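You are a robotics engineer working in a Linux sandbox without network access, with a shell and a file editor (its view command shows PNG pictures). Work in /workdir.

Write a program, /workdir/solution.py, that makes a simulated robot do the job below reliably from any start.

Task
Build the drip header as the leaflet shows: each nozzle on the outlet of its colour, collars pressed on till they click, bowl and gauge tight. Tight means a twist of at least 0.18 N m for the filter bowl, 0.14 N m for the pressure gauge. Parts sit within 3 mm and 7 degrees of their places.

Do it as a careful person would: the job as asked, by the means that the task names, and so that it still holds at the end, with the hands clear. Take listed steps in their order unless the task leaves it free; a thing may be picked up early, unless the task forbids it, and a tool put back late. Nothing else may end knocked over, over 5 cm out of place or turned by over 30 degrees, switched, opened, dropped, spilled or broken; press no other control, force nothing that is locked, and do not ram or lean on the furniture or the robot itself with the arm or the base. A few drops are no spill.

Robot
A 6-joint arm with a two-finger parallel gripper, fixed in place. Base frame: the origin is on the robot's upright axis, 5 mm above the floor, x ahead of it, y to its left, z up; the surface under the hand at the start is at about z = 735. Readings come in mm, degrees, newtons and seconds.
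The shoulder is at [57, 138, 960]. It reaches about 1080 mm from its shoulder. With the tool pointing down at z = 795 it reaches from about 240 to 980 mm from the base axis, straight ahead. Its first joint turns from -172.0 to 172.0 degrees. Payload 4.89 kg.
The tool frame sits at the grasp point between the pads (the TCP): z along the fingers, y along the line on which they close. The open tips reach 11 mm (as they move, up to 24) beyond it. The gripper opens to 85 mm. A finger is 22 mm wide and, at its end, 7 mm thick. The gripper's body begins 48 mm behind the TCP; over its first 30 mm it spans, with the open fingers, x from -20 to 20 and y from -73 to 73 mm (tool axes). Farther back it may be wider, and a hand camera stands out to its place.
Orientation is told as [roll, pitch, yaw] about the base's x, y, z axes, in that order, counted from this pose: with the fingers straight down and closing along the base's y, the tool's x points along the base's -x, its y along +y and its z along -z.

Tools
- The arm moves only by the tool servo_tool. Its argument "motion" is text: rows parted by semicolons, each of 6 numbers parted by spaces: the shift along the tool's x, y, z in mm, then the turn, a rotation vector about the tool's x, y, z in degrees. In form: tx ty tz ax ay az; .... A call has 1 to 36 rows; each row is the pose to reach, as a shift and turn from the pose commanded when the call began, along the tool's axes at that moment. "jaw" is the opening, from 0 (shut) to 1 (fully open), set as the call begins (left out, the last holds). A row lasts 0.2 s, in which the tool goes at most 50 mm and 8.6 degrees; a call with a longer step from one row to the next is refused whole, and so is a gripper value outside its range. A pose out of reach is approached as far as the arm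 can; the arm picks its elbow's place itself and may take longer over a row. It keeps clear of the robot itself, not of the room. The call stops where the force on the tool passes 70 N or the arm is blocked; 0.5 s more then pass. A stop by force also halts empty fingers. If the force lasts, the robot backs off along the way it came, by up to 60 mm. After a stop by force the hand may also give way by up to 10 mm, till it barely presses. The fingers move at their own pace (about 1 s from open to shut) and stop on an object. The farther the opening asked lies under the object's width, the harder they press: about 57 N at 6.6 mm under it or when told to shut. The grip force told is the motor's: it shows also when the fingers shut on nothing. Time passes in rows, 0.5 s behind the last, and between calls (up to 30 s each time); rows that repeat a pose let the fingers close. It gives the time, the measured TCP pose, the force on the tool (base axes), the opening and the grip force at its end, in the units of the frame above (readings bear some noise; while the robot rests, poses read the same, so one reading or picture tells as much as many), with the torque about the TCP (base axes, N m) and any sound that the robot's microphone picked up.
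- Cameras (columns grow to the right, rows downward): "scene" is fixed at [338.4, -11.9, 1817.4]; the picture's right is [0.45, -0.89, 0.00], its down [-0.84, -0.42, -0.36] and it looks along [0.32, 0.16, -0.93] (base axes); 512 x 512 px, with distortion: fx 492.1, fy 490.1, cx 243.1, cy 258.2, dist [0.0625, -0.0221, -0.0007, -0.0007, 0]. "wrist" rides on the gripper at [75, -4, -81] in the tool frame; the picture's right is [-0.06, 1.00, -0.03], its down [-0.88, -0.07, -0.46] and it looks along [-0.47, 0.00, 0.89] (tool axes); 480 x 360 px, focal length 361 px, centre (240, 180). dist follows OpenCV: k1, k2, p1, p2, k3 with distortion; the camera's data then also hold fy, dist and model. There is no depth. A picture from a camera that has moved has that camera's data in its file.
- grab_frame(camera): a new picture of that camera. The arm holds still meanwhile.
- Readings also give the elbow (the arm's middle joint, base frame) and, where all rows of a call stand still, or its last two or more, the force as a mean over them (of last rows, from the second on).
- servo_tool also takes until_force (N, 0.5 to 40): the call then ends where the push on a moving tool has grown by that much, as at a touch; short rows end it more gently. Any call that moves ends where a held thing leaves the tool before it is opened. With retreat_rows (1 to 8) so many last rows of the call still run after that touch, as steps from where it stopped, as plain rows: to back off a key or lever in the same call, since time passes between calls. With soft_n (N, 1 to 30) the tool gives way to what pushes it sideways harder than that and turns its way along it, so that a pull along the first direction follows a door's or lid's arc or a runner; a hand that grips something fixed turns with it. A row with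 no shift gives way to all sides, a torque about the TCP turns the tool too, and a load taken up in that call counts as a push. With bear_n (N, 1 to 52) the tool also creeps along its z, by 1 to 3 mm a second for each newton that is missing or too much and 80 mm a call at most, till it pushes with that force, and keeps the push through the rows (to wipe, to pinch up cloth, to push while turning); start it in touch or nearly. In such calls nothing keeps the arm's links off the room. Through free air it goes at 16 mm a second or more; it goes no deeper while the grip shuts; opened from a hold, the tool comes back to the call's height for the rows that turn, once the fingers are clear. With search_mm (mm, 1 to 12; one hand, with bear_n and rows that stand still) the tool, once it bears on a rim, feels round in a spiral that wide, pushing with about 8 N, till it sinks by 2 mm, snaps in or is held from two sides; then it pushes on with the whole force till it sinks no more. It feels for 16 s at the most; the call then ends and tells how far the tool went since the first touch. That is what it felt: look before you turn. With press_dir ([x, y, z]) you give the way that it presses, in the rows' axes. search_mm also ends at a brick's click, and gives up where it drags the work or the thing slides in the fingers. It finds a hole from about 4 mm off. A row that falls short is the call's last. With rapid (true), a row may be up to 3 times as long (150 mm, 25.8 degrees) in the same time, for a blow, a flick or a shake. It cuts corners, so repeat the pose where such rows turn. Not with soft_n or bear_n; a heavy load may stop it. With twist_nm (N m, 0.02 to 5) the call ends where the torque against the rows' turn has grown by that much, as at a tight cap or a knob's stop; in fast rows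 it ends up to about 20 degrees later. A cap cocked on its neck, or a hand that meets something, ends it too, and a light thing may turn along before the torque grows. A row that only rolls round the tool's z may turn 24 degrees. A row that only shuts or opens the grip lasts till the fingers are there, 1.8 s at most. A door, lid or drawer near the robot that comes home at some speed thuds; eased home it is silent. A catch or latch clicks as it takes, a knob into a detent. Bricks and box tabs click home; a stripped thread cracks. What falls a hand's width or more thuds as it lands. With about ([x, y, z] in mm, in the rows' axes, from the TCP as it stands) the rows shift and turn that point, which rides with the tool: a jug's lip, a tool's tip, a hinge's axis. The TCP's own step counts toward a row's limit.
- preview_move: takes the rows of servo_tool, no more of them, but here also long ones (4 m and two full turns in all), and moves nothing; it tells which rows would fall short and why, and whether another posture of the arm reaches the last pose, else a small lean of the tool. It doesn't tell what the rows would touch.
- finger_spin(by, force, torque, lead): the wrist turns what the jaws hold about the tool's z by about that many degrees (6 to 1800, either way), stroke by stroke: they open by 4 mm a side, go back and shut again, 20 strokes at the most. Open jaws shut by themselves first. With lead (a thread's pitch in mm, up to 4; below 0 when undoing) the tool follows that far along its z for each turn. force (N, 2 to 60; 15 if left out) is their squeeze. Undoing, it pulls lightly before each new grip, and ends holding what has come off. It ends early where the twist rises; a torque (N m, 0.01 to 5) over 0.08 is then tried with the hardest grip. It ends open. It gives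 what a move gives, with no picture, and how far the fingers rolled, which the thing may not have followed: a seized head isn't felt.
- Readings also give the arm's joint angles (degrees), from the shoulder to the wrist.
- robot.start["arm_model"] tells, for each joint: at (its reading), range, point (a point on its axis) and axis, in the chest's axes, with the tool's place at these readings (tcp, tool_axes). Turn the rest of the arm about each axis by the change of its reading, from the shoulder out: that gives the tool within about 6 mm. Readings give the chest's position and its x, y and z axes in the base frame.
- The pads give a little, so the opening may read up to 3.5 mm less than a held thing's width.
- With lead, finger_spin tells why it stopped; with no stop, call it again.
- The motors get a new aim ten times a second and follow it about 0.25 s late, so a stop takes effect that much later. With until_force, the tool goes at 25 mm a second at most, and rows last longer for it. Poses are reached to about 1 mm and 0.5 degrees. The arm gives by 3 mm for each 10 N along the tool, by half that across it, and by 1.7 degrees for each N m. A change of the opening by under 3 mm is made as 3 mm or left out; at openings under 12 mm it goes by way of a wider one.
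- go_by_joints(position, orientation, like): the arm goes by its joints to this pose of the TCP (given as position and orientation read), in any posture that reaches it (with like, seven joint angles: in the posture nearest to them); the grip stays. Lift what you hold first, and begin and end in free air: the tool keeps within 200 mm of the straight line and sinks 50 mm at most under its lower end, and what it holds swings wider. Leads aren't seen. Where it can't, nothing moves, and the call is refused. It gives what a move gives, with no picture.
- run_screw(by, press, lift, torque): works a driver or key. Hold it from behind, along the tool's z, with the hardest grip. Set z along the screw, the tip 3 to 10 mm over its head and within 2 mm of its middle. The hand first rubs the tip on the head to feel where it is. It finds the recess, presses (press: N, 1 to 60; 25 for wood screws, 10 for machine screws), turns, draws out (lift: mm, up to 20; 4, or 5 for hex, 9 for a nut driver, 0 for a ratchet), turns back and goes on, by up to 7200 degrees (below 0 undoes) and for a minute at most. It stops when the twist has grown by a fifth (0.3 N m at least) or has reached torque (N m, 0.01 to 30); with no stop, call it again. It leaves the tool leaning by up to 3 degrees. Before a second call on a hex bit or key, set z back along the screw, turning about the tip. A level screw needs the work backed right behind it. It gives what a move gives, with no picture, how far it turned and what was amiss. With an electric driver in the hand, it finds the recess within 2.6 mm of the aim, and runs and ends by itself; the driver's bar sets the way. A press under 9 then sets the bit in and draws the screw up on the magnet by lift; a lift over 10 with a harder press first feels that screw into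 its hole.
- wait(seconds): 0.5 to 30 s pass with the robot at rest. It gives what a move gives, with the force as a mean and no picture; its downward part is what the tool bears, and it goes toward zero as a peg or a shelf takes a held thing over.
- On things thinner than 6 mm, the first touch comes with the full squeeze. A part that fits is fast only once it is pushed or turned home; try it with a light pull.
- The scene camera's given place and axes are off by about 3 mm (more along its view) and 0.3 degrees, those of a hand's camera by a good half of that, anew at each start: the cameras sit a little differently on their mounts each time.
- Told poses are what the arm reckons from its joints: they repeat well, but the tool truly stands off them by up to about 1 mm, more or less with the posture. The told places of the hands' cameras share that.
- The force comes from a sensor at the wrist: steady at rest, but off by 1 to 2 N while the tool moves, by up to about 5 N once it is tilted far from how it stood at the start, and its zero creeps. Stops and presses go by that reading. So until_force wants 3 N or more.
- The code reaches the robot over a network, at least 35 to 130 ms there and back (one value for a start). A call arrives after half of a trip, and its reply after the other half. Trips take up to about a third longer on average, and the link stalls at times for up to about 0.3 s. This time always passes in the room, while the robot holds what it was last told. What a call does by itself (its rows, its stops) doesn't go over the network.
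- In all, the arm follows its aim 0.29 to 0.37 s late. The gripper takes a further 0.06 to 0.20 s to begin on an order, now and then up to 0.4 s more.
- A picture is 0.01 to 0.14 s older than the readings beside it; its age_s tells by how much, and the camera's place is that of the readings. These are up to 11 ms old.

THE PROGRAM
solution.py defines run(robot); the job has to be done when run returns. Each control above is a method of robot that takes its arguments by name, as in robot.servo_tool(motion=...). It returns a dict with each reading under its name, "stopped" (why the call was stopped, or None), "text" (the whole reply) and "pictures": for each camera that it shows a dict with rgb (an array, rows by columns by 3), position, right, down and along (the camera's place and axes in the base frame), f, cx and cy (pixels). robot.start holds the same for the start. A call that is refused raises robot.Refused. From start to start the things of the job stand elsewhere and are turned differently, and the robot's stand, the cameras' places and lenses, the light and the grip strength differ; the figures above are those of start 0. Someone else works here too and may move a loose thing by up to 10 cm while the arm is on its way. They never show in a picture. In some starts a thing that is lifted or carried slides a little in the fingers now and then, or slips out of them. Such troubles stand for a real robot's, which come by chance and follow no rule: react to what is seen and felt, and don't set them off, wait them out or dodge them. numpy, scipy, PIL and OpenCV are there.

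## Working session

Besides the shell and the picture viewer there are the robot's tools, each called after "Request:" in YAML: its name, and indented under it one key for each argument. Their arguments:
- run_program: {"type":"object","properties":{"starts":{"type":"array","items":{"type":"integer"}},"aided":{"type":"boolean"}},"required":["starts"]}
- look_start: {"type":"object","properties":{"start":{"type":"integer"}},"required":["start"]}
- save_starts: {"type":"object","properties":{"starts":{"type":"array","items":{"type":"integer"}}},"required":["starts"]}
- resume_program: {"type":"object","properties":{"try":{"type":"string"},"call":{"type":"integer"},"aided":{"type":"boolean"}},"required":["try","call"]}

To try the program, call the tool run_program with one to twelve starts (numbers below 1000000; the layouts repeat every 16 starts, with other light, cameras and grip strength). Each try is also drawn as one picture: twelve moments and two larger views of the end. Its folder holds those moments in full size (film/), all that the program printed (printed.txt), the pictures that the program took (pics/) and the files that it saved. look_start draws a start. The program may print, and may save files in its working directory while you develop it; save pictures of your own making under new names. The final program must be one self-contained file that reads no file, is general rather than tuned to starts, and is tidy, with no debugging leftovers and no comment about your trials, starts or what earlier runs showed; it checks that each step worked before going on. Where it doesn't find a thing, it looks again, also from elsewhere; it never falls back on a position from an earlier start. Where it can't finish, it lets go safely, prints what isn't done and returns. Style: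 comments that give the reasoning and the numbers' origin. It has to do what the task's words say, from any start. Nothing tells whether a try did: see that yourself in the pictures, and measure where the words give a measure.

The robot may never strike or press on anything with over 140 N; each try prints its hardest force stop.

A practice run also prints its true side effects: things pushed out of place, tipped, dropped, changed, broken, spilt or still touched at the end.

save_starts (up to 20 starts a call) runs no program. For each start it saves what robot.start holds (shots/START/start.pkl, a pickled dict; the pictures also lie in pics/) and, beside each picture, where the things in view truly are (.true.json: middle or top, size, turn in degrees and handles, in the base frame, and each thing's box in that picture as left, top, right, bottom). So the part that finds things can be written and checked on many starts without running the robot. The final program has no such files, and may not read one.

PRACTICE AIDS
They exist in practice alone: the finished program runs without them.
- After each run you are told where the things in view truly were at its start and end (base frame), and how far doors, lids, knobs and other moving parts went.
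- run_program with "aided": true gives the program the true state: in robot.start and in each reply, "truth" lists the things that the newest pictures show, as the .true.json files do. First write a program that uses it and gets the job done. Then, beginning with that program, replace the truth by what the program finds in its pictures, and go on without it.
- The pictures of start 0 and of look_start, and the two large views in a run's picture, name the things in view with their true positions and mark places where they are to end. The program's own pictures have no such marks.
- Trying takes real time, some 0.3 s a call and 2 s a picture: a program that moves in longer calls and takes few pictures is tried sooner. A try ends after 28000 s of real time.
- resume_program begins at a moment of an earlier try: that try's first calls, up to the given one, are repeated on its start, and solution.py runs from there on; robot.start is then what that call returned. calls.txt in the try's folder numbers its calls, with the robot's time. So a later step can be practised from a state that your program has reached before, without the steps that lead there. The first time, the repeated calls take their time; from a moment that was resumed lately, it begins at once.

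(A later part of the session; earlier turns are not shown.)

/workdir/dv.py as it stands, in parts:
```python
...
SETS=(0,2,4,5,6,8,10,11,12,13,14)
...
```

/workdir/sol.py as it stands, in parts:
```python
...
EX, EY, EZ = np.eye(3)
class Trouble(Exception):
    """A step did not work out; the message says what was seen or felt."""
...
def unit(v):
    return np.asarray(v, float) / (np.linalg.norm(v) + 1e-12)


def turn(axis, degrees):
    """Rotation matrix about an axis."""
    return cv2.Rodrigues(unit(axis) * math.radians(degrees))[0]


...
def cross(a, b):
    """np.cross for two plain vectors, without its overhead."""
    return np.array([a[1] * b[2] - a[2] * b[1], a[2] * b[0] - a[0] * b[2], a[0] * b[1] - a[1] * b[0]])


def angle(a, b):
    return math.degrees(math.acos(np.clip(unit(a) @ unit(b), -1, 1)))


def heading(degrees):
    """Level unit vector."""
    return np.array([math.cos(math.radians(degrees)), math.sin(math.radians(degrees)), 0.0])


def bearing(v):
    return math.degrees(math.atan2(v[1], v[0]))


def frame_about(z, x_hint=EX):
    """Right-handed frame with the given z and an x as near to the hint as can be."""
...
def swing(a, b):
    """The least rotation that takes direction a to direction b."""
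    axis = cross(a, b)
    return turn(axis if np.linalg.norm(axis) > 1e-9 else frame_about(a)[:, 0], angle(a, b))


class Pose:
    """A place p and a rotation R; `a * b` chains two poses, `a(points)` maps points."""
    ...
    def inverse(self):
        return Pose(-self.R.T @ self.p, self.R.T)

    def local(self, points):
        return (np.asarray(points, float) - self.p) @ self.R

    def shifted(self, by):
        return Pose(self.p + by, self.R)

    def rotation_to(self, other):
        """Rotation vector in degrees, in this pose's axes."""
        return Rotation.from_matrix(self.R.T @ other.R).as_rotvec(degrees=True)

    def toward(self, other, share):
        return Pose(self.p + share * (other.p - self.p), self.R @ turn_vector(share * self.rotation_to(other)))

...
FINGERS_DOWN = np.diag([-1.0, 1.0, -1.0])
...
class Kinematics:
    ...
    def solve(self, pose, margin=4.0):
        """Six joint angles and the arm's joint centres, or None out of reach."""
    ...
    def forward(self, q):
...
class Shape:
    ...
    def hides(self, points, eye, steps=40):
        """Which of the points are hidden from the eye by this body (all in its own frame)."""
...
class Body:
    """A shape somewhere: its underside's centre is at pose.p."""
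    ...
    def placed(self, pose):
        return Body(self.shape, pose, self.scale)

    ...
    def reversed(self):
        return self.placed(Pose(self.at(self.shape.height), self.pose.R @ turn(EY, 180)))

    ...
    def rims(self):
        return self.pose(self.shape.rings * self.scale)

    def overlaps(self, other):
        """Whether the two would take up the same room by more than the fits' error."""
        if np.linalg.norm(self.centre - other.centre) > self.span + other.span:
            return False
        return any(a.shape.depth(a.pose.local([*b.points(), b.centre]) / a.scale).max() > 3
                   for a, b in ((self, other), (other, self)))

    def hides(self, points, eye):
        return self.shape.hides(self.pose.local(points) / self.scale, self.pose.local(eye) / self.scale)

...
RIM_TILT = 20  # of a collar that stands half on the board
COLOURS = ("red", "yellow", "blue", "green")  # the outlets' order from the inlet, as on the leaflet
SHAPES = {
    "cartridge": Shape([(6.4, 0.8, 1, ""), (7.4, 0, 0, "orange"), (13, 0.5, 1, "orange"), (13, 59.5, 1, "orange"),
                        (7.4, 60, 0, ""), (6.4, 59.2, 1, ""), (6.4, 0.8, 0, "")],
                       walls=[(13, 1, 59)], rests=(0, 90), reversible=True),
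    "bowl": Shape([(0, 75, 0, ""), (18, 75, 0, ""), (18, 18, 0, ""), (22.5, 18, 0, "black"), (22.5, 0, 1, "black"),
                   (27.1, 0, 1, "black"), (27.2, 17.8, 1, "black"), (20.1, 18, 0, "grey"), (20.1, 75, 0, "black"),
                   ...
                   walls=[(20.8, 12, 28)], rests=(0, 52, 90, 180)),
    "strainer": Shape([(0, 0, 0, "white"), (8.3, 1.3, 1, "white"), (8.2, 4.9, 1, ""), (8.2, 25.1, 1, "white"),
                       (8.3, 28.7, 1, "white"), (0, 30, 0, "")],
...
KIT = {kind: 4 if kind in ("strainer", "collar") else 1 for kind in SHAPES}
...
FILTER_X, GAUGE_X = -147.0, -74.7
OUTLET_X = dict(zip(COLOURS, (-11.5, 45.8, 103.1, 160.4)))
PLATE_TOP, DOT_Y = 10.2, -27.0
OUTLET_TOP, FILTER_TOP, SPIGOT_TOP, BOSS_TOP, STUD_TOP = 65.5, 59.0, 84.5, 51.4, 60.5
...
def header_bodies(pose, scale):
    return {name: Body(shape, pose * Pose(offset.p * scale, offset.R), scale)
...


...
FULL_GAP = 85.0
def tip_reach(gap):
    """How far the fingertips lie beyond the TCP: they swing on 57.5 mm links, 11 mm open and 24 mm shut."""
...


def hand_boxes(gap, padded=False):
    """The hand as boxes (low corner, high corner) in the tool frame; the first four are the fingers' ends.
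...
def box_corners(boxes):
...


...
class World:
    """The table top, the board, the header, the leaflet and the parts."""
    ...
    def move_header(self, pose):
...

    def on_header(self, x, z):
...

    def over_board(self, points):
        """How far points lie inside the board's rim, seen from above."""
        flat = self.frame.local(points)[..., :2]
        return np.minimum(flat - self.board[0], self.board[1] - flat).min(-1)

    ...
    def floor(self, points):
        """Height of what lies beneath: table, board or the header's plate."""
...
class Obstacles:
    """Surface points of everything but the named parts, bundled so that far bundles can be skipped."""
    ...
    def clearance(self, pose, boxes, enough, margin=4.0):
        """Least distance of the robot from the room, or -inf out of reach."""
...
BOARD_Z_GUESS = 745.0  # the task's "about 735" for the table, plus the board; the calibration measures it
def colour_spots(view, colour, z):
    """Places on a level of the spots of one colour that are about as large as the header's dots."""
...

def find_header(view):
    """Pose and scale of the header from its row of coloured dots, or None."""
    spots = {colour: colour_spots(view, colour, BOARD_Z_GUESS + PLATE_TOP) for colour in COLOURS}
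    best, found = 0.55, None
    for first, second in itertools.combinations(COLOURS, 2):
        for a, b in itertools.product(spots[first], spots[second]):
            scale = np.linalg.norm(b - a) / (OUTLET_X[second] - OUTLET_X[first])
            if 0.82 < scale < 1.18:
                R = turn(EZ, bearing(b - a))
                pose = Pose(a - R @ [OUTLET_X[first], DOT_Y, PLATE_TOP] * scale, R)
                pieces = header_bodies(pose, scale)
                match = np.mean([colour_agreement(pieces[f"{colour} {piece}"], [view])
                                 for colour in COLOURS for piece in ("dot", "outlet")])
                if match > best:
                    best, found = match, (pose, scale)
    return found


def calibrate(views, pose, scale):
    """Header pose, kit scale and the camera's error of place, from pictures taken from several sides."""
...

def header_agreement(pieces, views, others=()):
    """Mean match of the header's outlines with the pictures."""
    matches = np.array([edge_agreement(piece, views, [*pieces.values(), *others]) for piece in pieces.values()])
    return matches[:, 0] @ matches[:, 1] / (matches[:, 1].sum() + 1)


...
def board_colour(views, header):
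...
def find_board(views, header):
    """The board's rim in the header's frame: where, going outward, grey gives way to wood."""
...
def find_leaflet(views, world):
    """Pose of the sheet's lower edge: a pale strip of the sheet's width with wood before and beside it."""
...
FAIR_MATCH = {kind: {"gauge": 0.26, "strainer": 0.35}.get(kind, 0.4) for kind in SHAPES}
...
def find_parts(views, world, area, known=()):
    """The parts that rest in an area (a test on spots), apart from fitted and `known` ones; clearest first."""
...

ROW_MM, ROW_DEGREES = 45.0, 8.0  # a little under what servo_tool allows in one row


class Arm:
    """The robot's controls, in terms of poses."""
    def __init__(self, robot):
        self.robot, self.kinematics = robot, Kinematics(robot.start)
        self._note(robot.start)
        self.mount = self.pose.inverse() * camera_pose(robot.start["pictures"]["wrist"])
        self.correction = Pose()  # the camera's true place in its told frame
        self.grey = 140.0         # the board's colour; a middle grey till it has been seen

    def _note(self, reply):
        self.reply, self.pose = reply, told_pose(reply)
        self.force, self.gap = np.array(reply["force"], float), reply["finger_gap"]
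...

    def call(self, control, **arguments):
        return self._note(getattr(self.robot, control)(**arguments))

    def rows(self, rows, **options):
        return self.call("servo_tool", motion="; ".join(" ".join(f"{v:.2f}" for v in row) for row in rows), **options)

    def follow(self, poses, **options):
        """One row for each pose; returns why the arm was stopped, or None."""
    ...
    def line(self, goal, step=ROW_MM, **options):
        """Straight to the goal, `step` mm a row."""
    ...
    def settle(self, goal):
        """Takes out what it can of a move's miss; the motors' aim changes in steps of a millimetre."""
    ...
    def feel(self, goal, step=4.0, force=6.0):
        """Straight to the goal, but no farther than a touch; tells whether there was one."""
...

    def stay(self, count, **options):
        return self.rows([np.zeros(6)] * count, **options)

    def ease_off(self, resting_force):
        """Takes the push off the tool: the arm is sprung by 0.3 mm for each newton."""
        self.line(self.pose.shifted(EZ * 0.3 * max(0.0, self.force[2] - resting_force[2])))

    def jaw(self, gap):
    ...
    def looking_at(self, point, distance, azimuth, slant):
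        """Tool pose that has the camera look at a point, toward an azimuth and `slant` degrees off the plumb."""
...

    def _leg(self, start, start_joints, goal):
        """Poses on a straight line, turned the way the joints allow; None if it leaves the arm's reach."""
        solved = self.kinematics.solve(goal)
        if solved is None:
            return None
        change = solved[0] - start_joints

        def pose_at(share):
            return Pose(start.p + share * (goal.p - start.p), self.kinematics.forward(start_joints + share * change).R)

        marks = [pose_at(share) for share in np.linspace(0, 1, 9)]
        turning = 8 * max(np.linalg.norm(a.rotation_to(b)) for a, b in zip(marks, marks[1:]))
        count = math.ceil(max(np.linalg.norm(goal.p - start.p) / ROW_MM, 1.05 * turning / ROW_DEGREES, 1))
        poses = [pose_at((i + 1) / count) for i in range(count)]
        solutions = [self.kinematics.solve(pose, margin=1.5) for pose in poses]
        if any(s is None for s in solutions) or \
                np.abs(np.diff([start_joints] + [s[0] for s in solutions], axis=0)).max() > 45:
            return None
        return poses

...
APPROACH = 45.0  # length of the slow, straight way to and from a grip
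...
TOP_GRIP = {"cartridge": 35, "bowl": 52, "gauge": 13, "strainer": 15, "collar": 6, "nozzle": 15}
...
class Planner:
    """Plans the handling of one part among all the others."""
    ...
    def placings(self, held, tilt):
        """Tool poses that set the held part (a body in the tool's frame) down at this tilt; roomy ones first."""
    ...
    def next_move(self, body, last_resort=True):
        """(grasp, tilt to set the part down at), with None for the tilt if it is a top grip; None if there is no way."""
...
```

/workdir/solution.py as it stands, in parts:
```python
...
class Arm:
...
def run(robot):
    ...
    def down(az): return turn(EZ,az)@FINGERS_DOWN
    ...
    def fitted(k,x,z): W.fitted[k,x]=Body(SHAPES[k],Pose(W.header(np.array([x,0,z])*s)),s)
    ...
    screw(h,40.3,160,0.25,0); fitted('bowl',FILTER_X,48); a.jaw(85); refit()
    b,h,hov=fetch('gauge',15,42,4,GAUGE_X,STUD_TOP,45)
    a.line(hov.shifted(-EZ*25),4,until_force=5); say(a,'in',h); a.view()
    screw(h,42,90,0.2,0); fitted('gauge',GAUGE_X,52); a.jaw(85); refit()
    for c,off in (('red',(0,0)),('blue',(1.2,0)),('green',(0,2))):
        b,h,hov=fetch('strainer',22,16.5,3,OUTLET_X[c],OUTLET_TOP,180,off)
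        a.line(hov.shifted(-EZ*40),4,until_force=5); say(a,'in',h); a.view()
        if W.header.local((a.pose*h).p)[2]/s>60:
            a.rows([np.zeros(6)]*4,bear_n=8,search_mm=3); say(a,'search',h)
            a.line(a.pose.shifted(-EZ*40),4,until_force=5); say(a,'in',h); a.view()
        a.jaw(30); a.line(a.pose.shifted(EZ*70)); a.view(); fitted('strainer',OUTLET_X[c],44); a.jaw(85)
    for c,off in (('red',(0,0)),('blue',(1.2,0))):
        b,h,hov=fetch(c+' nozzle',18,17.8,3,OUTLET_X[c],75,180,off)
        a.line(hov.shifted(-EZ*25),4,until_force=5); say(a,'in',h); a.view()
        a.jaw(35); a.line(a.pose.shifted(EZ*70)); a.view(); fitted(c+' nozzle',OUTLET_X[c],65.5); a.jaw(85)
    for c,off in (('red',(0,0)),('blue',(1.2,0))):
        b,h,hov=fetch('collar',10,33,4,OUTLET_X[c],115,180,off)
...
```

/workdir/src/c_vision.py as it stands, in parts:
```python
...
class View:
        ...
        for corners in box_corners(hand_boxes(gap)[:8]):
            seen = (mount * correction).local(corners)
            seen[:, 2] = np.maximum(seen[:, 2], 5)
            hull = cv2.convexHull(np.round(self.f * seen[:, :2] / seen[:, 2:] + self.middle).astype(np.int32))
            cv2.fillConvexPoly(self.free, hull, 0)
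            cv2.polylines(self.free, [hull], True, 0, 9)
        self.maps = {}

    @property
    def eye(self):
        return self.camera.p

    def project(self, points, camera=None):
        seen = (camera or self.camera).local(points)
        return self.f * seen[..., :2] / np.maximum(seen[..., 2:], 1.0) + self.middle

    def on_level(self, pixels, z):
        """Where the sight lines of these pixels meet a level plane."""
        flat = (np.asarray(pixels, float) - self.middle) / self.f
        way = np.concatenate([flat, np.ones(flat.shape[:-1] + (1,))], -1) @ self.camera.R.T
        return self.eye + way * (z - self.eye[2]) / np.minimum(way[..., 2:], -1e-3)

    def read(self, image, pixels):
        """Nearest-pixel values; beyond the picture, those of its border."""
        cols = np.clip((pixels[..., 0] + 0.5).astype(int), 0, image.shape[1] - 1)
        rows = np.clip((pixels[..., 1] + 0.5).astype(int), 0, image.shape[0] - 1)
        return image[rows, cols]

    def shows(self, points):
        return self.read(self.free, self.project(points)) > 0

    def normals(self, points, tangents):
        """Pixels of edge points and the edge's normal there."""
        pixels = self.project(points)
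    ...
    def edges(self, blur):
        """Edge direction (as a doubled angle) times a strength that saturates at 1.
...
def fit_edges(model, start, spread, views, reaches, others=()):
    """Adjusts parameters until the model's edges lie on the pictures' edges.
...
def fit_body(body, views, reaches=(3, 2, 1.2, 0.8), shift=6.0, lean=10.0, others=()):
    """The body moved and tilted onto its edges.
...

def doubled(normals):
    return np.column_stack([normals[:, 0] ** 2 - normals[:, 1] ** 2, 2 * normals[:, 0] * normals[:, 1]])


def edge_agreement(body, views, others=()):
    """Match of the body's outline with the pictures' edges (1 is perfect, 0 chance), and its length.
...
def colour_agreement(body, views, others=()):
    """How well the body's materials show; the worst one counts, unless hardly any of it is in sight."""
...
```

View /workdir/start0/pics/000_scene.png

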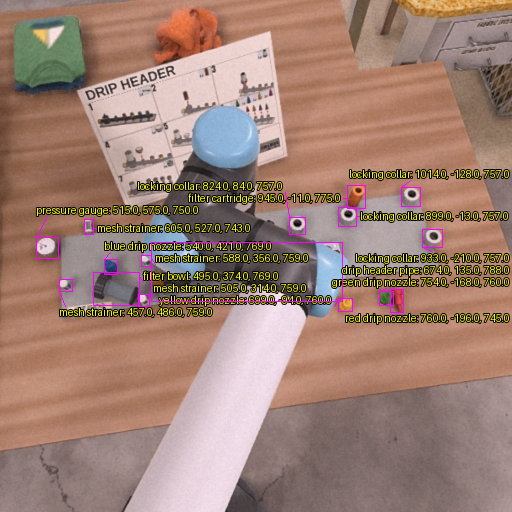

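```bash
cd /workdir && python - <<'EOF'
import re
p='src/f_arm.py'; s=open(p).read()
s=s.replace('''ROW_MM, ROW_DEGREES = 45.0, 8.0  # a little under what servo_tool allows in one row
''','''ROW_MM, ROW_DEGREES = 45.0, 8.0  # a little under what servo_tool allows in one row
FREE_AIR = 15.0  # clearance at which the arm may go at full speed
''')
s=s.replace('''        self.grey = 140.0         # the board's colour; a middle grey till it has been seen
''','''        self.grey = 140.0         # the board's colour; a middle grey till it has been seen
        self.held = None          # the part in the fingers, as a body in the tool's frame
        self.idle_force = self.force  # what the sensor read when the tool was last in free air
''')
s=s.replace('''    def call(self, control, **arguments):
        return self._note(getattr(self.robot, control)(**arguments))

    def rows(self, rows, **options):
        return self.call("servo_tool", motion="; ".join(" ".join(f"{v:.2f}" for v in row) for row in rows), **options)
''','''    @property
    def load(self):
        """The held part in the base frame."""
        return self.held.moved(self.pose)

    def boxes(self):
        """The hand and what it holds."""
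        if self.held is None:
            return hand_boxes(self.gap)
        return np.vstack([hand_boxes(self.gap), [[self.held.rims().min(0), self.held.rims().max(0)]]])

    def rows(self, rows, **options):
        motion = "; ".join(" ".join(f"{v:.2f}" for v in row) for row in rows)
        try:
            return self._note(self.robot.servo_tool(motion=motion, **options))
        except self.robot.Refused as refusal:
            raise Trouble(f"a move was refused: {refusal}") from refusal
''')
s=s.replace('''    def stay(self, count, **options):''','''    def sink(self, depth, step=2.0, force=5.0):
        return self.feel(self.pose.shifted(-depth * EZ), step, force)

    def stay(self, count, **options):''')
s=s.replace('''    def ease_off(self, resting_force):
        """Takes the push off the tool: the arm is sprung by 0.3 mm for each newton."""
        self.line(self.pose.shifted(EZ * 0.3 * max(0.0, self.force[2] - resting_force[2])))
''','''    def ease_off(self):
        """Takes the push off the tool: the arm is sprung by 0.3 mm for each newton."""
        push = self.force[2] - self.idle_force[2]
        if push > 2:
            self.line(self.pose.shifted(0.3 * push * EZ))
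''')
i=s.index('    def _leg(')
s=s[:i]+'''    def _leg(self, start, start_joints, goal, step):
        """Poses on a straight line, turned the way the joints allow; None if it leaves the arm's reach."""
        solved = self.kinematics.solve(goal, margin=1.5)
        if solved is None:
            return None
        change = solved[0] - start_joints

        def pose_at(share):
            return Pose(start.p + share * (goal.p - start.p), self.kinematics.forward(start_joints + share * change).R)

        marks = [pose_at(share) for share in np.linspace(0, 1, 9)]
        turning = 8 * max(np.linalg.norm(a.rotation_to(b)) for a, b in zip(marks, marks[1:]))
        count = math.ceil(max(np.linalg.norm(goal.p - start.p) / step, 1.05 * turning / ROW_DEGREES, 1))
        poses = [pose_at((i + 1) / count) for i in range(count)]
        solutions = [self.kinematics.solve(pose, margin=1.0) for pose in poses]
        if any(s is None for s in solutions) or \\
                np.abs(np.diff([start_joints] + [s[0] for s in solutions], axis=0)).max() > 45:
            return None
        return poses

    def _raised(self, pose, z, pull):
        inward = unit((self.kinematics.foot - pose.p) * [1, 1, 0])
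        return pose.shifted((z - pose.p[2]) * EZ + pull * inward)

    def route(self, goal, obstacles):
        """Rows to the goal, or None: straight if that is in free air, else slowly up, across and slowly down."""
        start, boxes = self.pose, self.boxes()
        corners = box_corners(boxes).reshape(-1, 3)

        def room(pose):
            return obstacles.clearance(pose, boxes, FREE_AIR, margin=0) if obstacles else FREE_AIR

        def across(pose):  # above all loose parts, since they may have been moved
            return room(pose) >= FREE_AIR and (not obstacles or pose(corners)[:, 2].min() > obstacles.world.parts_top)

        def way_at(end):
            least = room(end)
            return (ROW_MM if least >= FREE_AIR else 12), lambda pose: room(pose) >= min(least - 0.5, 5)

        leave, cruise, arrive = way_at(start), (ROW_MM, across), way_at(goal)
        top = max(start.p[2], goal.p[2])
        plans = [[(goal, *cruise)]] + [
            [(self._raised(start, top + lift, out), *leave), (self._raised(goal, top + lift, back), *cruise), (goal, *arrive)]
            for out, back in sorted(itertools.product((0, 50, 130), repeat=2), key=sum)
            for lift in (0, 25, 55, 90, 140, 200)]
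        for plan in plans:
            poses, here, joints = [], start, self.joints
            for stop, step, safe in plan if all(across(stop) for stop, _, _ in plan[:2]) else [(None, 0, 0)]:
                leg = stop and self._leg(here, joints, stop, step)
                if not leg or not all(safe(b) and safe(a.toward(b, 0.5)) for a, b in zip([here] + leg, leg)):
                    break
                poses += leg + [stop]  # the repeated row keeps the arm from cutting the corner
                here, joints = stop, self.kinematics.solve(stop, margin=0)[0]
            else:
                return poses
        return None

    def go(self, poses):
        if poses is None:
            raise Trouble("there is no clear way for the arm")
        if self.follow(poses):
            raise Trouble(f"the arm was stopped on its way: {self.reply['stopped']}")
        self.idle_force = self.force

    def travel(self, goal, obstacles):
        self.go(self.route(goal, obstacles))

    def withdraw(self, by):
        """Slowly straight out from among things."""
        count = math.ceil(np.linalg.norm(by) / 10)
        self.go([self.pose.shifted(by * min(i + 1, count) / count) for i in range(count + 1)])
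'''
s=s.replace('''        for plan in plans:
            poses, here, joints = [], start, self.joints
            for stop, step, safe in plan if all(across(stop) for stop, _, _ in plan[:2]) else [(None, 0, 0)]:
                leg = stop and self._leg(here, joints, stop, step)
''','''        for plan in plans:
            if not all(across(stop) for stop, _, _ in plan[:2]):
                continue
            poses, here, joints = [], start, self.joints
            for stop, step, safe in plan:
                leg = self._leg(here, joints, stop, step)
''')
open(p,'w').write(s)

p='src/d_world.py'; s=open(p).read()
s=s.replace('''    def over_board(self, points):''','''    @property
    def parts_top(self):
        """A height that clears any loose part, wherever on the board it may be put."""
        return self.board_z + 8 + max((np.ptp(body.rims()[:, 2]) for body in self.loose), default=0)

    def over_board(self, points):''')
open(p,'w').write(s)

p='src/c_vision.py'; s=open(p).read()
s=s.replace('''def doubled(normals):''','''def fit_slide(bodies, pivot, views, reaches, others=()):
    """The level shift and turn about a pivot that bring bodies at rest onto their edges."""

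    def motion(x):
        return Pose(pivot + [x[0], x[1], 0], turn(EZ, x[2])) * Pose(-pivot)

    def model(x):
        return [body.moved(motion(x)) for body in bodies], [view.camera for view in views]

    return motion(fit_edges(model, np.zeros(3), (3, 3, 2), views, reaches, others))


def doubled(normals):''')
open(p,'w').write(s)

p='src/e_find.py'; s=open(p).read()
s=s.replace('''def find_header(view):
    """Pose and scale of the header from its row of coloured dots, or None."""
    spots = {colour: colour_spots(view, colour, BOARD_Z_GUESS + PLATE_TOP) for colour in COLOURS}''','''def find_header(view, board_z):
    """Pose and scale of the header from its row of coloured dots, or None."""
    spots = {colour: colour_spots(view, colour, board_z + PLATE_TOP) for colour in COLOURS}''')
s=s.replace('''def header_agreement(pieces, views, others=()):
    """Mean match of the header's outlines with the pictures."""
    matches = np.array([edge_agreement(piece, views, [*pieces.values(), *others]) for piece in pieces.values()])
    return matches[:, 0] @ matches[:, 1] / (matches[:, 1].sum() + 1)
''','''def header_agreement(bodies, view, others=()):
    """Mean match of the outlines of the header's bodies with a picture."""
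    matches = np.array([edge_agreement(body, [view], [*bodies, *others]) for body in bodies])
    return matches[:, 0] @ matches[:, 1] / (matches[:, 1].sum() + 1)
''')
open(p,'w').write(s)
EOF
cat > src/h_scout.py <<'EOF'


# --------------------------------------------------------------------------
# Looking about
# --------------------------------------------------------------------------

HEADER_MATCH = 0.3  # the header's outlines match by about 0.5 where it is, and by under 0.2 a few mm off
CLOSE, WIDE = 70.0, 160.0  # radii of a look at a part, and of a search for one that was moved or dropped


def apart(a, b):
    """Level distance."""
    return np.linalg.norm((a - b)[..., :2], axis=-1)


class Scout:
    """Takes the wrist camera round and keeps the world up to date."""

    def __init__(self, arm):
        self.arm, self.world = arm, None
        self.misses = []  # places where a grasp came to nothing

    def obstacles(self, without=()):
        """None before the table has been surveyed; till then the hand stays high."""
        return self.world and Obstacles(self.world, self.arm.kinematics, without)

    def look(self, point, distance, azimuth, slant, unlike=()):
        """A picture of the point from about this side, with a free line of sight that differs from the `unlike` views'."""
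        arm, obstacles = self.arm, self.obstacles()
        screens = [body for body in self.world.loose + self.world.assembly
                   if apart(body.centre, point) > body.shape.radius] if self.world else []
        changes = itertools.product(range(-120, 121, 10), range(-21, 36, 7), (0, 60))
        for aside, lower, farther in sorted(changes, key=lambda change: np.abs(change) @ [1, 2, 1]):
            pose = arm.looking_at(point, distance + farther, azimuth + aside, slant + lower)
            eye = pose(arm.mount.p)
            if arm.kinematics.solve(pose) is None or any(angle(eye - point, view.eye - point) < 22 for view in unlike) \
                    or obstacles and obstacles.clearance(pose, hand_boxes(FULL_GAP), FREE_AIR) < FREE_AIR \
                    or any(body.hides(point[None], eye)[0] for body in screens):
                continue
            poses = arm.route(pose, obstacles)
            if poses:
                arm.go(poses)
                if arm.gap < FULL_GAP - 3:
                    arm.jaw(FULL_GAP)
                return arm.view()
        raise Trouble(f"there is no place from which to look at {point.round()}")

    def two_looks(self, point, distance, azimuth, slant=28):
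        first = self.look(point, distance, azimuth - 40, slant)
        return [first, self.look(point, distance, azimuth + 40, slant, [first])]

    def _spot_header(self, board_z):
        """Rough poses and scales of the header, from a sweep high over the table."""
        for direction in (20, 40, 0, 60, -20, -45):
            found = find_header(self.look(620 * heading(direction) + board_z * EZ, 500, direction + 15, 10), board_z)
            if found:
                yield found

    def _measure_header(self):
        sides = (75, 90, 28), (75, 0, 28), (-110, 0, 28), (-100, 90, 5), (-60, 90, 50), (-100, 180, 28), (20, 180, 28)
        for pose, scale in self._spot_header(BOARD_Z_GUESS):
            views = [self.look(pose([x, 0, 40]), 280, bearing(pose.R[:, 0]) + azimuth, slant) for x, azimuth, slant in sides]
            pose, scale, correction = calibrate(views, pose, scale)
            if all(header_agreement(header_bodies(pose, scale).values(), view) > HEADER_MATCH for view in views):
                self.arm.correction, self.arm.grey = correction, board_colour(views, pose)
                return World(pose, scale)
        raise Trouble("the header was not found")

    def _sweep(self, frame, rows, azimuth):
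        """Overlapping pictures along the table, for each (y, slant) of the rows."""
        return [self.look(frame([x * (-1) ** i, y, 0]), 350, bearing(frame.R[:, 0]) + azimuth, slant)
                for i, (y, slant) in enumerate(rows) for x in range(-420, 421, 140)]

    def survey(self):
        world = self._measure_header()
        views = self._sweep(world.frame, [(-70, 12), (110, 22)], 90)
        world.board = find_board(views, world.frame)
        world.leaflet = find_leaflet(views, world)
        world.loose = find_parts(views, world, lambda spots: apart(spots, world.frame.p) >= 0)
        self.world = world

    def search_table(self, azimuth):
        world = self.world
        views = self._sweep(world.frame, [(-170, 10), (0, 8), (150, 15)], azimuth)
        world.loose = find_parts(views, world, lambda spots: apart(spots, world.frame.p) >= 0)

    def inspect(self, point, radius):
        """Finds the parts round a point from two sides; gives them and notes them in the world."""
        world = self.world
        views = self.two_looks(point, 130 + 1.3 * radius, bearing(point))
        known = [body for body in world.loose if apart(body.centre, point) > radius]
        found = find_parts(views, world, lambda spots: apart(spots, point) < radius, known)
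        for i, body in enumerate(found):
            body = body.reversed() if body.shape.reversible and body.tilt > 90 else body
            if body.tilt < 10:  # the board's rim, the lowest step there is, tilts a collar by 14 degrees or more
                upright = body.placed(Pose(body.centre - EZ * body.shape.middle * body.scale))
                body = fit_body(upright, views, (1.5, 1, 0.8), shift=1.0, lean=0.001,
                                others=[*world.assembly, *found[:i], *found[i + 1:]])
            found[i] = body
        # A neighbour that was hidden this time is kept as it was last seen.
        world.loose = found + [old for old in world.loose if not any(old.overlaps(body) for body in found)]
        return found

    def confirm(self, guess):
        """The part as a close look shows it; None if it is no longer about there."""
        world = self.world
        world.loose.remove(guess)
        same = [body for body in self.inspect(guess.centre, CLOSE)
                if body.kind == guess.kind and apart(body.centre, guess.centre) < 30]
        if not same and sum(body.kind == guess.kind for body in world.loose + world.fitted) < KIT[guess.kind]:
            self.inspect(guess.centre, WIDE)
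        return min(same, key=lambda body: apart(body.centre, guess.centre), default=None)

    def locate(self, kind):
        """A loose part of this kind, freshly measured."""
        searches = [60, 120]  # azimuths from which to go over the whole table again

        def trouble(body):
            return sum(apart(body.centre, miss) < 15 for miss in self.misses), 30 < body.tilt < 150

        for _ in range(12):
            guesses = [body for body in self.world.loose if body.kind == kind]
            if guesses:
                body = self.confirm(min(guesses, key=trouble))
                if body:
                    return body
            elif searches:
                self.search_table(searches.pop())
        raise Trouble(f"no loose {kind} is to be seen")

    def track_header(self, x, views, reaches, others=()):
        """Follows a small slide of the header; tells whether the pictures show it there."""
        world = self.world
        motion = fit_slide(world.assembly, world.on_header(x, 0), views, reaches, others)
        moved = [body.moved(motion) for body in world.assembly]
        seen = all(header_agreement(moved, view, others) > HEADER_MATCH for view in views)
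        if seen:
            world.move_header(motion * world.header)
        return seen

    def view_header(self, x, z):
        """Two pictures of a place on the header, which is looked for anew if it has been moved."""
        world = self.world
        for pose, _ in itertools.chain([(world.header, None)], self._spot_header(world.board_z)):
            world.move_header(Pose([*pose.p[:2], world.board_z], pose.R))
            views = self.two_looks(world.on_header(x, z), 240, bearing(pose.R[:, 1]), 35)
            if self.track_header(x, views, (7, 5, 3, 2, 1.2, 0.8)):
                return views
        raise Trouble("the header was not found again")
EOF
cat > src/i_handle.py <<'EOF'


# --------------------------------------------------------------------------
# Taking parts and setting them down
# --------------------------------------------------------------------------

SQUEEZE = 3.5  # mm under a part's width: about 20 N, the lightest grip that these jaws have


class Handler:
    def __init__(self, scout):
        self.scout, self.arm, self.world = scout, scout.arm, scout.world
        self.width = 0.0  # of what the fingers were last shut on

    def planner(self, without=()):
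        return Planner(self.world, self.arm.kinematics, without)

    def holding(self):
        """Empty fingers reach the opening asked; a part that lies askew keeps them wider than its width."""
        return -SQUEEZE + 1 < self.arm.gap - self.width < 2

    def shut_on(self, width):
        self.width = width
        self.arm.jaw(width - SQUEEZE)
        if not self.holding():
            raise Trouble(f"the fingers closed to {self.arm.gap:.1f} mm, not on a part {width:.1f} mm wide")

    def let_go(self, opening):
        self.arm.ease_off()
        self.arm.jaw(opening)
        self.arm.held = None

    def pick(self, body, grasp):
        arm, world = self.arm, self.world
        others = [other for other in world.loose + world.assembly if other is not body]
        arm.jaw(grasp.opening)
        arm.travel(grasp.tool.shifted(APPROACH * grasp.way), self.scout.obstacles())

        # A last look: the part may have been moved meanwhile, and this picture shares the grasp's error of posture.
        view = arm.view()
        motion = fit_slide([body], body.centre, [view], (2.5, 1.5, 0.8), others)
        part = grasp.body.moved(motion)
        if apart(part.centre, body.centre) > 3 or edge_agreement(part, [view], others)[0] < 0.7 * FAIR_MATCH[body.kind]:
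            self.scout.misses.append(body.centre)
            raise Trouble(f"the {body.kind} is not where it was seen")
        shift = part.centre - body.centre
        part, goal = grasp.body.moved(Pose(shift)), grasp.tool.shifted(shift)
        arm.settle(goal.shifted(APPROACH * grasp.way))
        try:
            if arm.feel(arm.pose.shifted(grasp.way * ((goal.p - arm.pose.p) @ grasp.way)), step=3):
                raise Trouble(f"the fingers touched something on their way to the {body.kind}")
            self.shut_on(grasp.grip.width)
        except Trouble:
            self.scout.misses.append(body.centre)
            self.let_go(grasp.opening)
            arm.withdraw(APPROACH * grasp.way)
            raise

        # The jaws have centred and squared the part. If it stood, its height and tilt are beyond doubt.
        pose = arm.pose.inverse() * part.pose
        centre, axis = arm.pose.local(part.centre) * [1, 0, 1], unit(pose.axis * [1, 0, 1])
        squared = Pose(centre - axis * part.shape.middle * part.scale, frame_about(axis, cross(EY, axis)))
        doubt = 0.001 if body.tilt < 1 else 1.0
        part = fit_body(part.placed(arm.pose * squared), [arm.view()], (2, 1.2, 0.8), shift=(0.5, 0.5, 0.3 * doubt),
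                        lean=(0.001, doubt), others=others)
        arm.held = part.moved(arm.pose.inverse())
        world.loose.remove(body)
        arm.withdraw(APPROACH * grasp.way)

    def has_slid(self, view):
        """Looks at the part in the fingers and notes its new place if it has moved in them."""
        arm, part = self.arm, self.arm.load
        if not self.holding():
            raise Trouble(f"the {part.kind} has left the fingers")
        fits = [fit_body(part.moved(Pose(-drop * EZ)), [view], shift=(1.0, 0.1, 3.0), lean=(0.001, 5.0))
                for drop in (0, 4, 8, 12)]
        best = max(fits, key=lambda fit: edge_agreement(fit, [view])[0])
        if edge_agreement(best, [view])[0] < edge_agreement(part, [view])[0] + 0.12:
            return False
        arm.held = best.moved(arm.pose.inverse())
        return True

    def _placing(self, tilt):
        """Where to set the held part down; one that is to lie is laid so that it can be stood up from there."""
        held, planner = self.arm.held, self.planner()
        poses = list(itertools.islice(planner.placings(held, tilt), 1 if tilt == 0 else 40))
        useful = (pose for pose in poses[::3] if tilt == 0 or planner.next_move(held.moved(pose), last_resort=False))
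        return next(itertools.chain(useful, poses), None)

    def set_down(self, tilt):
        """Sets the held part on a free spot, at this tilt if the grip allows it."""
        arm = self.arm
        for _ in range(3):
            tilts = [tilt] + [other for other in arm.held.shape.rests if other not in (tilt, RIM_TILT)]
            pose = next(filter(None, map(self._placing, tilts)), None)
            if pose is None:
                raise Trouble(f"there is no free spot for the {arm.held.kind}")
            arm.travel(pose.shifted(25 * EZ), self.scout.obstacles())
            if not self.has_slid(arm.view()):
                break
        arm.sink(30, force=4)
        part = arm.load
        self.let_go(2 * part.shape.radius * part.scale + 12)
        self.world.loose.insert(0, part)
        arm.withdraw(APPROACH * EZ)
        return part

    def make_room(self, body):
        """Takes the nearest neighbour that can be gripped away to a free spot."""
        neighbours = [other for other in self.world.loose if other is not body and apart(other.centre, body.centre) < 120]
        for other in sorted(neighbours, key=lambda other: apart(other.centre, body.centre)):
            if self.planner([other]).next_move(other):
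                other = self.scout.confirm(other)
                move = other and self.planner([other]).next_move(other)
                if move:
                    self.pick(other, move[0])
                    self.set_down(move[1] or 0)
                return
        self.scout.misses.append(body.centre)
        raise Trouble(f"the fingers can't get at the {body.kind}")

    def fetch(self, kind):
        """Ends with a part of this kind in a top grip."""
        body = None
        for _ in range(6):
            body = body or self.scout.locate(kind)
            move = self.planner([body]).next_move(body)
            if move is None:
                body = self.make_room(body)
                continue
            grasp, tilt = move
            self.pick(body, grasp)
            if tilt is None:
                return
            body = self.scout.confirm(self.set_down(tilt))
        raise Trouble(f"the {kind} could not be stood up")

    def free_hand(self):
        """After a mishap: gets the hand empty and into free air."""
        arm = self.arm
        if arm.held and self.holding():
            arm.ease_off()
            self.set_down(0)
        elif arm.held:
            kind, below = arm.held.kind, arm.load.centre
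            arm.held = None
            arm.stay(10)  # two seconds for the part to come to rest
            below[2] = self.world.floor(below)
            self.world.loose.insert(0, Body(SHAPES[kind], Pose(below), self.world.scale))
            self.scout.confirm(self.world.loose[0])
        elif self.holding():  # on a part that is fast on the header
            self.let_go(self.width + 8)
        else:
            arm.ease_off()
EOF
cat > src/j_job.py <<'EOF'


# --------------------------------------------------------------------------
# Building the header
# --------------------------------------------------------------------------

# Heights of a part's underside above the board, found by touch: where it meets what it goes over or into
# (mouth), where it comes to rest unforced (rest), and where it is home (seat). `tight` is the task's twist.
Step = namedtuple("Step", "name kind x mouth rest seat tight", defaults=[None])

STEPS = [  # in the leaflet's order
    Step("filter cartridge", "cartridge", FILTER_X, SPIGOT_TOP, 60.8, 60.8),
    Step("filter bowl", "bowl", FILTER_X, 121.0, 53.3, 48.0, 0.18),
    Step("pressure gauge", "gauge", GAUGE_X, STUD_TOP, 57.2, 51.7, 0.14),
    *(Step(f"strainer in the {c} outlet", "strainer", x, OUTLET_TOP, 44.4, 44.4) for c, x in OUTLET_X.items()),
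    *(Step(f"{c} nozzle", f"{c} nozzle", x, 74.4, 66.2, 66.2) for c, x in OUTLET_X.items()),
    *(Step(f"collar on the {c} outlet", "collar", x, 114.2, 65.1, 58.7) for c, x in OUTLET_X.items()),
]
HOVER = 14.0       # over the mouth, for the picture that lines the part up
SLACK = 1.8        # by which a height may miss and still count as reached; touch and pictures are good to 1 mm
OVERTIGHTEN = 1.5  # margin on the task's twist, for the thread's own friction and the sensor's noise
ATTEMPTS = 8       # for each step


class Fitter:
    def __init__(self, handler):
        self.handler, self.scout, self.arm, self.world = handler, handler.scout, handler.arm, handler.world

    def part_at(self, step, height):
        return Body(SHAPES[step.kind], Pose(self.world.on_header(step.x, height)), self.world.scale)

    def height(self, point):
        return (point[2] - self.world.board_z) / self.world.scale

    def hand_over(self, step, tips, gap, yaw):
        """Pose of the upright hand on a step's axis, with its fingertips at this height."""
        R = turn(EZ, yaw) @ self.world.header.R @ FINGERS_DOWN
        return Pose(self.world.on_header(step.x, tips) + tip_reach(gap) * EZ, R)

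    def free_yaws(self, step, tips, gap, yaws):
        obstacles = self.scout.obstacles([body for body in self.world.assembly
                                          if apart(body.centre, self.world.on_header(step.x, 0)) < 5])
        return [yaw for yaw in yaws if all(
            obstacles.clearance(self.hand_over(step, tips + up, gap, yaw), hand_boxes(gap, padded=True), 2) >= 2
            for up in (0, 40, 90))]

    def stroke(self, step):
        """Yaw against the header at which to put a part on, and how far the hand can turn clockwise from there."""
        tips, gap = step.seat + TOP_GRIP[step.kind.split()[-1]], self.grip_width(step) + 8
        if not step.tight:  # jaws across the pipe, camera on the side where nothing has been fitted yet
            free = self.free_yaws(step, tips, gap, (180, 195, 165, 210, 150, 0, 15, -15))
            if free:
                return free[0], 0
        free = {yaw % 360 for yaw in self.free_yaws(step, tips, gap, range(0, 360, 5))}
        for length in range(160, 39, -10):
            for first in sorted(free, key=lambda yaw: abs(yaw - 180)):
                if all((first - turned) % 360 in free for turned in range(0, length + 1, 5)):
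                    return first, length
        raise Trouble("there is no room for the hand at the header")

    def grip_width(self, step):
        return 2 * SHAPES[step.kind].walls[0][0] * self.world.scale

    def line_up(self, step):
        """Brings the held part plumb over its place, by a picture that shows both."""
        arm, yaw = self.arm, self.stroke(step)[0]

        def pose(height):
            R = self.hand_over(step, 0, arm.gap, yaw).R
            R = swing(R @ arm.held.pose.axis, EZ) @ R
            return Pose(self.world.on_header(step.x, height) - R @ arm.held.pose.p, R)

        for _ in range(3):
            arm.travel(pose(step.mouth + HOVER), self.scout.obstacles())
            view = arm.view()
            slid = self.handler.has_slid(view)
            if angle(arm.held.pose.axis, -EZ) > 6 or abs(arm.held.centre[0]) > 3:
                raise Trouble(f"the {step.kind} sits askew in the fingers")
            if not slid:
                break
        if not self.scout.track_header(step.x, [view], (2.5, 1.5, 1, 0.8), [arm.load]):
            raise Trouble("the header is not where it was seen")
        arm.settle(pose(step.mouth + HOVER))

    def lower(self, step):
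        """Lowers the held part till it rests, or as far as the fingertips may go with it."""
        arm, scale = self.arm, self.world.scale
        goal = step.rest
        if step.kind == "strainer":  # it goes deeper into the outlet than the fingers can follow
            goal = max(goal, OUTLET_TOP + 4 - (arm.held.pose.p[2] - tip_reach(arm.gap)) / scale)

        def left():
            return (self.height(arm.load.pose.p) - goal) * scale

        for _ in range(4):
            arm.sink(left() + 2)
            if not self.handler.holding():
                raise Trouble(f"the {step.kind} has left the fingers")
            # Caught on a rim: its chamfer takes a miss of a millimetre under a light push, the spiral a larger one.
            caught = left()
            for search in ({}, {"search_mm": 3}):
                if left() > max(SLACK, caught - 2):
                    arm.stay(5, bear_n=8, **search)
            if left() <= SLACK:
                return
            if left() > caught - 2:
                break
            arm.ease_off()
        short = left()
        arm.ease_off()
        arm.withdraw((step.mouth + HOVER - self.height(arm.load.pose.p)) * scale * EZ)
        raise Trouble(f"the {step.kind} stopped {short:.0f} mm short of its place")

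    def screw(self, step):
        """Runs the part down its thread, stroke by stroke, and tightens it."""
        arm, handler, width = self.arm, self.handler, self.grip_width(step)
        yaw, length = self.stroke(step)
        start = self.hand_over(step, step.seat + TOP_GRIP[step.kind], width, yaw)

        def take_anew():
            handler.let_go(width + 8)
            arm.line(start)
            arm.settle(start)
            arm.stay(3)
            zero = arm.reply["torque"][2]
            handler.shut_on(width)
            return zero

        if arm.held is None:
            arm.jaw(width + 8)
            arm.travel(start.shifted(APPROACH * EZ), self.scout.obstacles())
            if arm.feel(start):
                raise Trouble(f"the fingers touched something on their way to the {step.kind}")
            take_anew()
        arm.held = None  # it is on the thread from here on, and must not be lifted
        for _ in range(math.ceil(1800 / length)):  # the threads take under three turns
            # 5 degrees a row: the stop comes 0.3 s late, and the seat stiffens by 0.02 N m a degree.
            seated = arm.rows([(0, 0, 0, 0, 0, turned) for turned in range(5, length + 1, 5)], bear_n=8, twist_nm=0.08)["stopped"]
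            zero = take_anew()
            if seated and self.tighten(step.tight * OVERTIGHTEN, zero, length):
                return
            if seated:
                take_anew()
        raise Trouble(f"the {step.kind} turns without getting tight")

    def tighten(self, wanted, zero, length):
        """Turns in small steps till the twist, read at rest, is there. Bearing down keeps the loose header from turning."""
        arm, push, last = self.arm, 16, -1
        arm.jaw(0)
        for _ in range(min(length, 50) // 2):
            twist = arm.rows([(0, 0, 0, 0, 0, 2)] * 3, bear_n=push)["torque"][2] - zero
            if twist >= wanted:
                return True
            if 0.1 < twist < last + 0.01:
                push = min(push + 8, 40)
            last = twist
        return False

    def press(self, step):
        """Presses a strainer or collar home with the fingertips, which unlike a grip can't slip."""
        arm, scale, shape = self.arm, self.world.scale, SHAPES[step.kind]
        collar = step.kind == "collar"
        gap = self.grip_width(step._replace(kind="red nozzle")) + 3.5 if collar else 0  # astride the nozzle
        above = self.hand_over(step, max(step.rest, OUTLET_TOP - 10) + shape.height + 8, gap, self.stroke(step)[0])
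        if apart(arm.pose.p, above.p) < 6:
            arm.withdraw((above.p[2] - arm.pose.p[2]) * EZ)
        else:
            arm.jaw(self.grip_width(step) + 8)
            arm.travel(above.shifted(APPROACH * EZ), self.scout.obstacles())
            arm.feel(above)
        arm.settle(above)
        arm.jaw(gap)

        def left():
            return (self.height(arm.pose.p - tip_reach(gap) * EZ) - step.seat - shape.height) * scale

        if not arm.sink(left() + 4):
            raise Trouble(f"the fingertips felt no {step.kind}")
        for push in (20, 35, 45, 52) if collar else (8, 16, 30):  # a click may take up to 49 N
            arm.stay(6, bear_n=push)
            if "snap" in arm.reply["text"] or (left() < SLACK and not collar):
                break
        short = left()
        arm.ease_off()
        arm.withdraw(APPROACH * EZ)
        if short > SLACK:
            raise Trouble(f"the {step.kind} stays {short:.0f} mm short of its seat")

    def find_on_header(self, step):
        """The step's part, if pictures show it on its axis at any height."""
        shape = SHAPES[step.kind]
        views = self.scout.view_header(step.x, step.seat + shape.middle)
        others = self.world.assembly
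        guess = max((self.part_at(step, height) for height in np.arange(step.seat, step.mouth + 1, 1.0)),
                    key=lambda part: edge_agreement(part, views, others)[0] * colour_agreement(part, views, others))
        part = fit_body(guess, views, (1.5, 1, 0.8), shift=1.0, lean=2.0, others=others)
        if edge_agreement(part, views, others)[0] > FAIR_MATCH[step.kind] and colour_agreement(part, views, others) > 0.3:
            return part
        return None

    def attempt(self, step, placed):
        arm = self.arm
        if not placed:
            self.handler.fetch(step.kind)
            self.line_up(step)
            self.lower(step)
        if step.tight:
            self.screw(step)
        if self.handler.holding():
            self.handler.let_go(self.grip_width(step) + 8)
        if step.kind in ("strainer", "collar"):
            self.press(step)
        else:
            arm.withdraw(APPROACH * EZ)
        self.world.loose.append(self.part_at(step, step.rest))
        part = self.find_on_header(step)
        self.world.loose.pop()
        if part is None:
            raise Trouble(f"the {step.kind} is not to be seen in its place")
        miss = np.linalg.norm(part.centre - self.part_at(step, step.seat).centre)
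        if miss > 2.5 or part.tilt > 6:
            raise Trouble(f"the {step.kind} sits {miss:.1f} mm and {part.tilt:.0f} degrees off its place")
        self.world.fitted.append(self.part_at(step, step.seat))

    def fit(self, step):
        for attempt in range(ATTEMPTS):
            try:
                if attempt:
                    self.handler.free_hand()
                return self.attempt(step, placed=attempt and self.find_on_header(step))
            except Trouble as trouble:
                print(f"{step.name}: {trouble}")
        raise Trouble(f"gave up after {ATTEMPTS} attempts")


def run(robot):
    scout, to_do = Scout(Arm(robot)), list(STEPS)
    try:
        scout.survey()
        fitter = Fitter(Handler(scout))
        try:
            while to_do:
                fitter.fit(to_do[0])
                to_do.pop(0)
        finally:
            fitter.handler.free_hand()
            scout.look(scout.world.on_header(0, 50), 420, bearing(scout.world.header.R[:, 1]), 35)
    except Trouble as trouble:
        print(f"Stopped: {trouble}")
    print("Not done: " + ", ".join(step.name for step in to_do) if to_do else "The header is built.")
EOF
cat > t_log.py <<'EOF'


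# ---------------- development recorder (not part of the final program) ----------------
import pickle as _pk, time as _tm, sys as _sys, traceback as _tb
_run = run
class _Rec:
    def __init__(s, robot):
        s.r, s.Refused, s.start, s.rec, s.n, s.f = robot, robot.Refused, robot.start, [], 0, open('log.txt', 'w')
        s.rec.append(('start', {}, s.strip(robot.start)))
    def strip(s, d):
        d = dict(d); d['pictures'] = {k: {a: b for a, b in p.items() if a != 'rgb'} for k, p in d.get('pictures', {}).items()}
        return d
    def __getattr__(s, name):
        def f(**k):
            d = getattr(s.r, name)(**k); s.n += 1
            s.rec.append((name, k, s.strip(d)))
            fr, st = _sys._getframe(1), []
            while fr and fr.f_code.co_name != 'run':
                st.append(fr.f_code.co_name); fr = fr.f_back
            st = '/'.join(x for x in st[::-1] if x not in ('rows', 'follow', 'fit', 'attempt', '<listcomp>', 'go', 'line'))
            if name == 'grab_frame':
                s.last = d; print(s.n, 'PIC', st, file=s.f)
            else:
                heard = [l for l in d['text'].split('\n') if 'heard' in l]
                print(s.n, st, {a: round(b, 2) for a, b in k.items() if a != 'motion'} or '', 't', d['time'], d['position'], 'F', d['force'], 'Tz', d['torque'][2], 'gap', d['finger_gap'], d['gripper_force'], (d['stopped'] or '')[:70], *heard, file=s.f)
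            s.f.flush()
            return d
        return f
def run(robot):
    np.set_printoptions(precision=2, suppress=True, linewidth=170)
    r = _Rec(robot); t = _tm.time()
    import builtins
    def pr(*a, **k):
        if 'file' not in k: builtins.print('##', *a, file=r.f); builtins.print(r.n, *a)
        else: builtins.print(*a, **k)
    globals()['print'] = pr
    try: _run(r)
    except Exception: pr(_tb.format_exc()[-900:])
    finally:
        _pk.dump(r.rec, open('rec.pkl', 'wb')); pr('real', round(_tm.time() - t), 'cpu', round(_tm.process_time()))
EOF
cat > build.sh <<'EOF'
# build.sh [dev]: sol.py = clean program; solution.py = sol.py (+ recorder with "dev")
cd /workdir; cat src/[a-z]_*.py > sol.py
if [ "$1" = dev ]; then cat sol.py t_log.py > solution.py; elif [ "$1" = final ]; then cp sol.py solution.py; fi
EOF
sh build.sh dev && python -c "import sol" && python -m pyflakes sol.py 2>&1 | head
cat > e12.py <<'EOF'
from dv import *
for i in SETS:
    V,H,s,parts,rec=load(i); B=list(header_bodies(H,s).values())
    print(i,np.array([header_agreement(B,v) for v in V['cal']]),np.array([header_agreement([b.moved(Pose([3,2,0])) for b in B],v) for v in V['cal']]))
EOF
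python e12.py
```

```text
python3.13: No module named pyflakes
0 [0.53 0.61 0.5  0.46 0.43 0.52 0.54] [0.21 0.23 0.18 0.13 0.15 0.24 0.17]
2 [0.52 0.6  0.49 0.44 0.42 0.52 0.5 ] [0.18 0.19 0.14 0.11 0.13 0.17 0.12]
4 [0.52 0.6  0.5  0.43 0.42 0.52 0.5 ] [0.21 0.22 0.16 0.11 0.14 0.23 0.15]
5 [0.54 0.63 0.52 0.46 0.46 0.51 0.54] [0.21 0.22 0.17 0.13 0.15 0.22 0.14]
6 [0.47 0.56 0.51 0.41 0.45 0.48 0.5 ] [0.24 0.22 0.18 0.18 0.16 0.26 0.2 ]
8 [0.48 0.57 0.49 0.39 0.43 0.47 0.5 ] [0.24 0.23 0.17 0.13 0.15 0.28 0.19]
10 [0.5  0.59 0.49 0.42 0.43 0.51 0.52] [0.21 0.2  0.14 0.11 0.13 0.2  0.13]
11 [0.5  0.59 0.48 0.42 0.41 0.48 0.49] [0.2  0.2  0.15 0.12 0.13 0.18 0.15]
12 [0.47 0.55 0.47 0.38 0.42 0.48 0.49] [0.22 0.22 0.18 0.14 0.15 0.26 0.17]
13 [0.5  0.59 0.48 0.42 0.41 0.53 0.5 ] [0.2  0.21 0.14 0.12 0.12 0.24 0.14]
14 [0.53 0.62 0.5  0.48 0.44 0.51 0.53] [0.21 0.22 0.17 0.12 0.14 0.22 0.15]
```

Request:
run_program:
  starts: [10]
  aided: true

```text
start 10: the program ran to its end; ended at 504 s after 251 calls; force stops 0; side effects: none; picture: runs/014_start10/film.png
truly, at the start (base frame, mm): filter cartridge middle [835.0, -4.0, 776.0], turned -62.0 degrees; mesh strainer middle [495.0, 412.0, 761.0], turned 123.0 degrees; red drip nozzle middle [470.0, 335.0, 770.0], turned -92.0 degrees; mesh strainer middle [435.0, 382.0, 761.0], turned 44.0 degrees; yellow drip nozzle middle [692.0, -188.0, 761.0], turned 147.0 degrees; mesh strainer middle [581.0, 456.0, 746.0], turned -43.0 degrees; blue drip nozzle middle [898.0, -76.0, 770.0], turned 13.0 degrees; mesh strainer middle [501.0, 508.0, 761.0], turned 169.0 degrees; green drip nozzle middle [831.0, -152.0, 770.0], turned 145.0 degrees; filter bowl middle [483.0, 459.0, 785.0], turned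 66.0 degrees; pressure gauge middle [317.0, 440.0, 752.0], turned -161.0 degrees; locking collar middle [714.0, 181.0, 759.0], turned 154.0 degrees; locking collar middle [949.0, -220.0, 750.0], turned 120.0 degrees; locking collar middle [928.0, 0.0, 759.0], turned -171.0 degrees; locking collar middle [1002.0, -38.0, 755.0], turned 93.0 degrees
truly, at the end (base frame, mm): filter cartridge middle [590.0, -82.0, 767.0], turned 129.0 degrees; mesh strainer middle [495.0, 412.0, 761.0], turned 123.0 degrees; red drip nozzle middle [470.0, 335.0, 770.0], turned -92.0 degrees; mesh strainer middle [435.0, 382.0, 761.0], turned 44.0 degrees; yellow drip nozzle middle [692.0, -188.0, 761.0], turned 147.0 degrees; mesh strainer middle [581.0, 456.0, 746.0], turned -43.0 degrees; blue drip nozzle middle [898.0, -76.0, 770.0], turned 13.0 degrees; mesh strainer middle [501.0, 508.0, 761.0], turned 169.0 degrees; filter bowl middle [483.0, 459.0, 785.0], turned 66.0 degrees; pressure gauge middle [317.0, 440.0, 752.0], turned -161.0 degrees; locking collar middle [714.0, 181.0, 759.0], turned 154.0 degrees; locking collar middle [928.0, 0.0, 759.0], turned -171.0 degrees; locking collar middle [1002.0, -38.0, 755.0], turned 93.0 degrees; drip header pipe middle [647.0, 127.0, 788.0], turned -49.0 degrees; drip header board middle [686.0, 156.0, 743.0], turned -49.0 degrees
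61 filter cartridge: the header is not where it was seen
88 filter cartridge: the header is not where it was seen
113 filter cartridge: the header is not where it was seen
139 filter cartridge: the header is not where it was seen
164 filter cartridge: the header is not where it was seen
189 filter cartridge: the header is not where it was seen
217 filter cartridge: the header is not where it was seen
242 filter cartridge: the header is not where it was seen
251 Stopped: gave up after 8 attempts
251 Not done: filter cartridge, filter bowl, pressure gauge, strainer in the red outlet, strainer in the yellow outlet, strainer in the blue outlet, strainer in the green outlet, red nozzle, yellow nozzle, blue nozzle, green nozzle, collar on the red outlet, collar on the yellow outlet, collar on the blue outlet, collar on the green outlet
251 real 432 cpu 38
```

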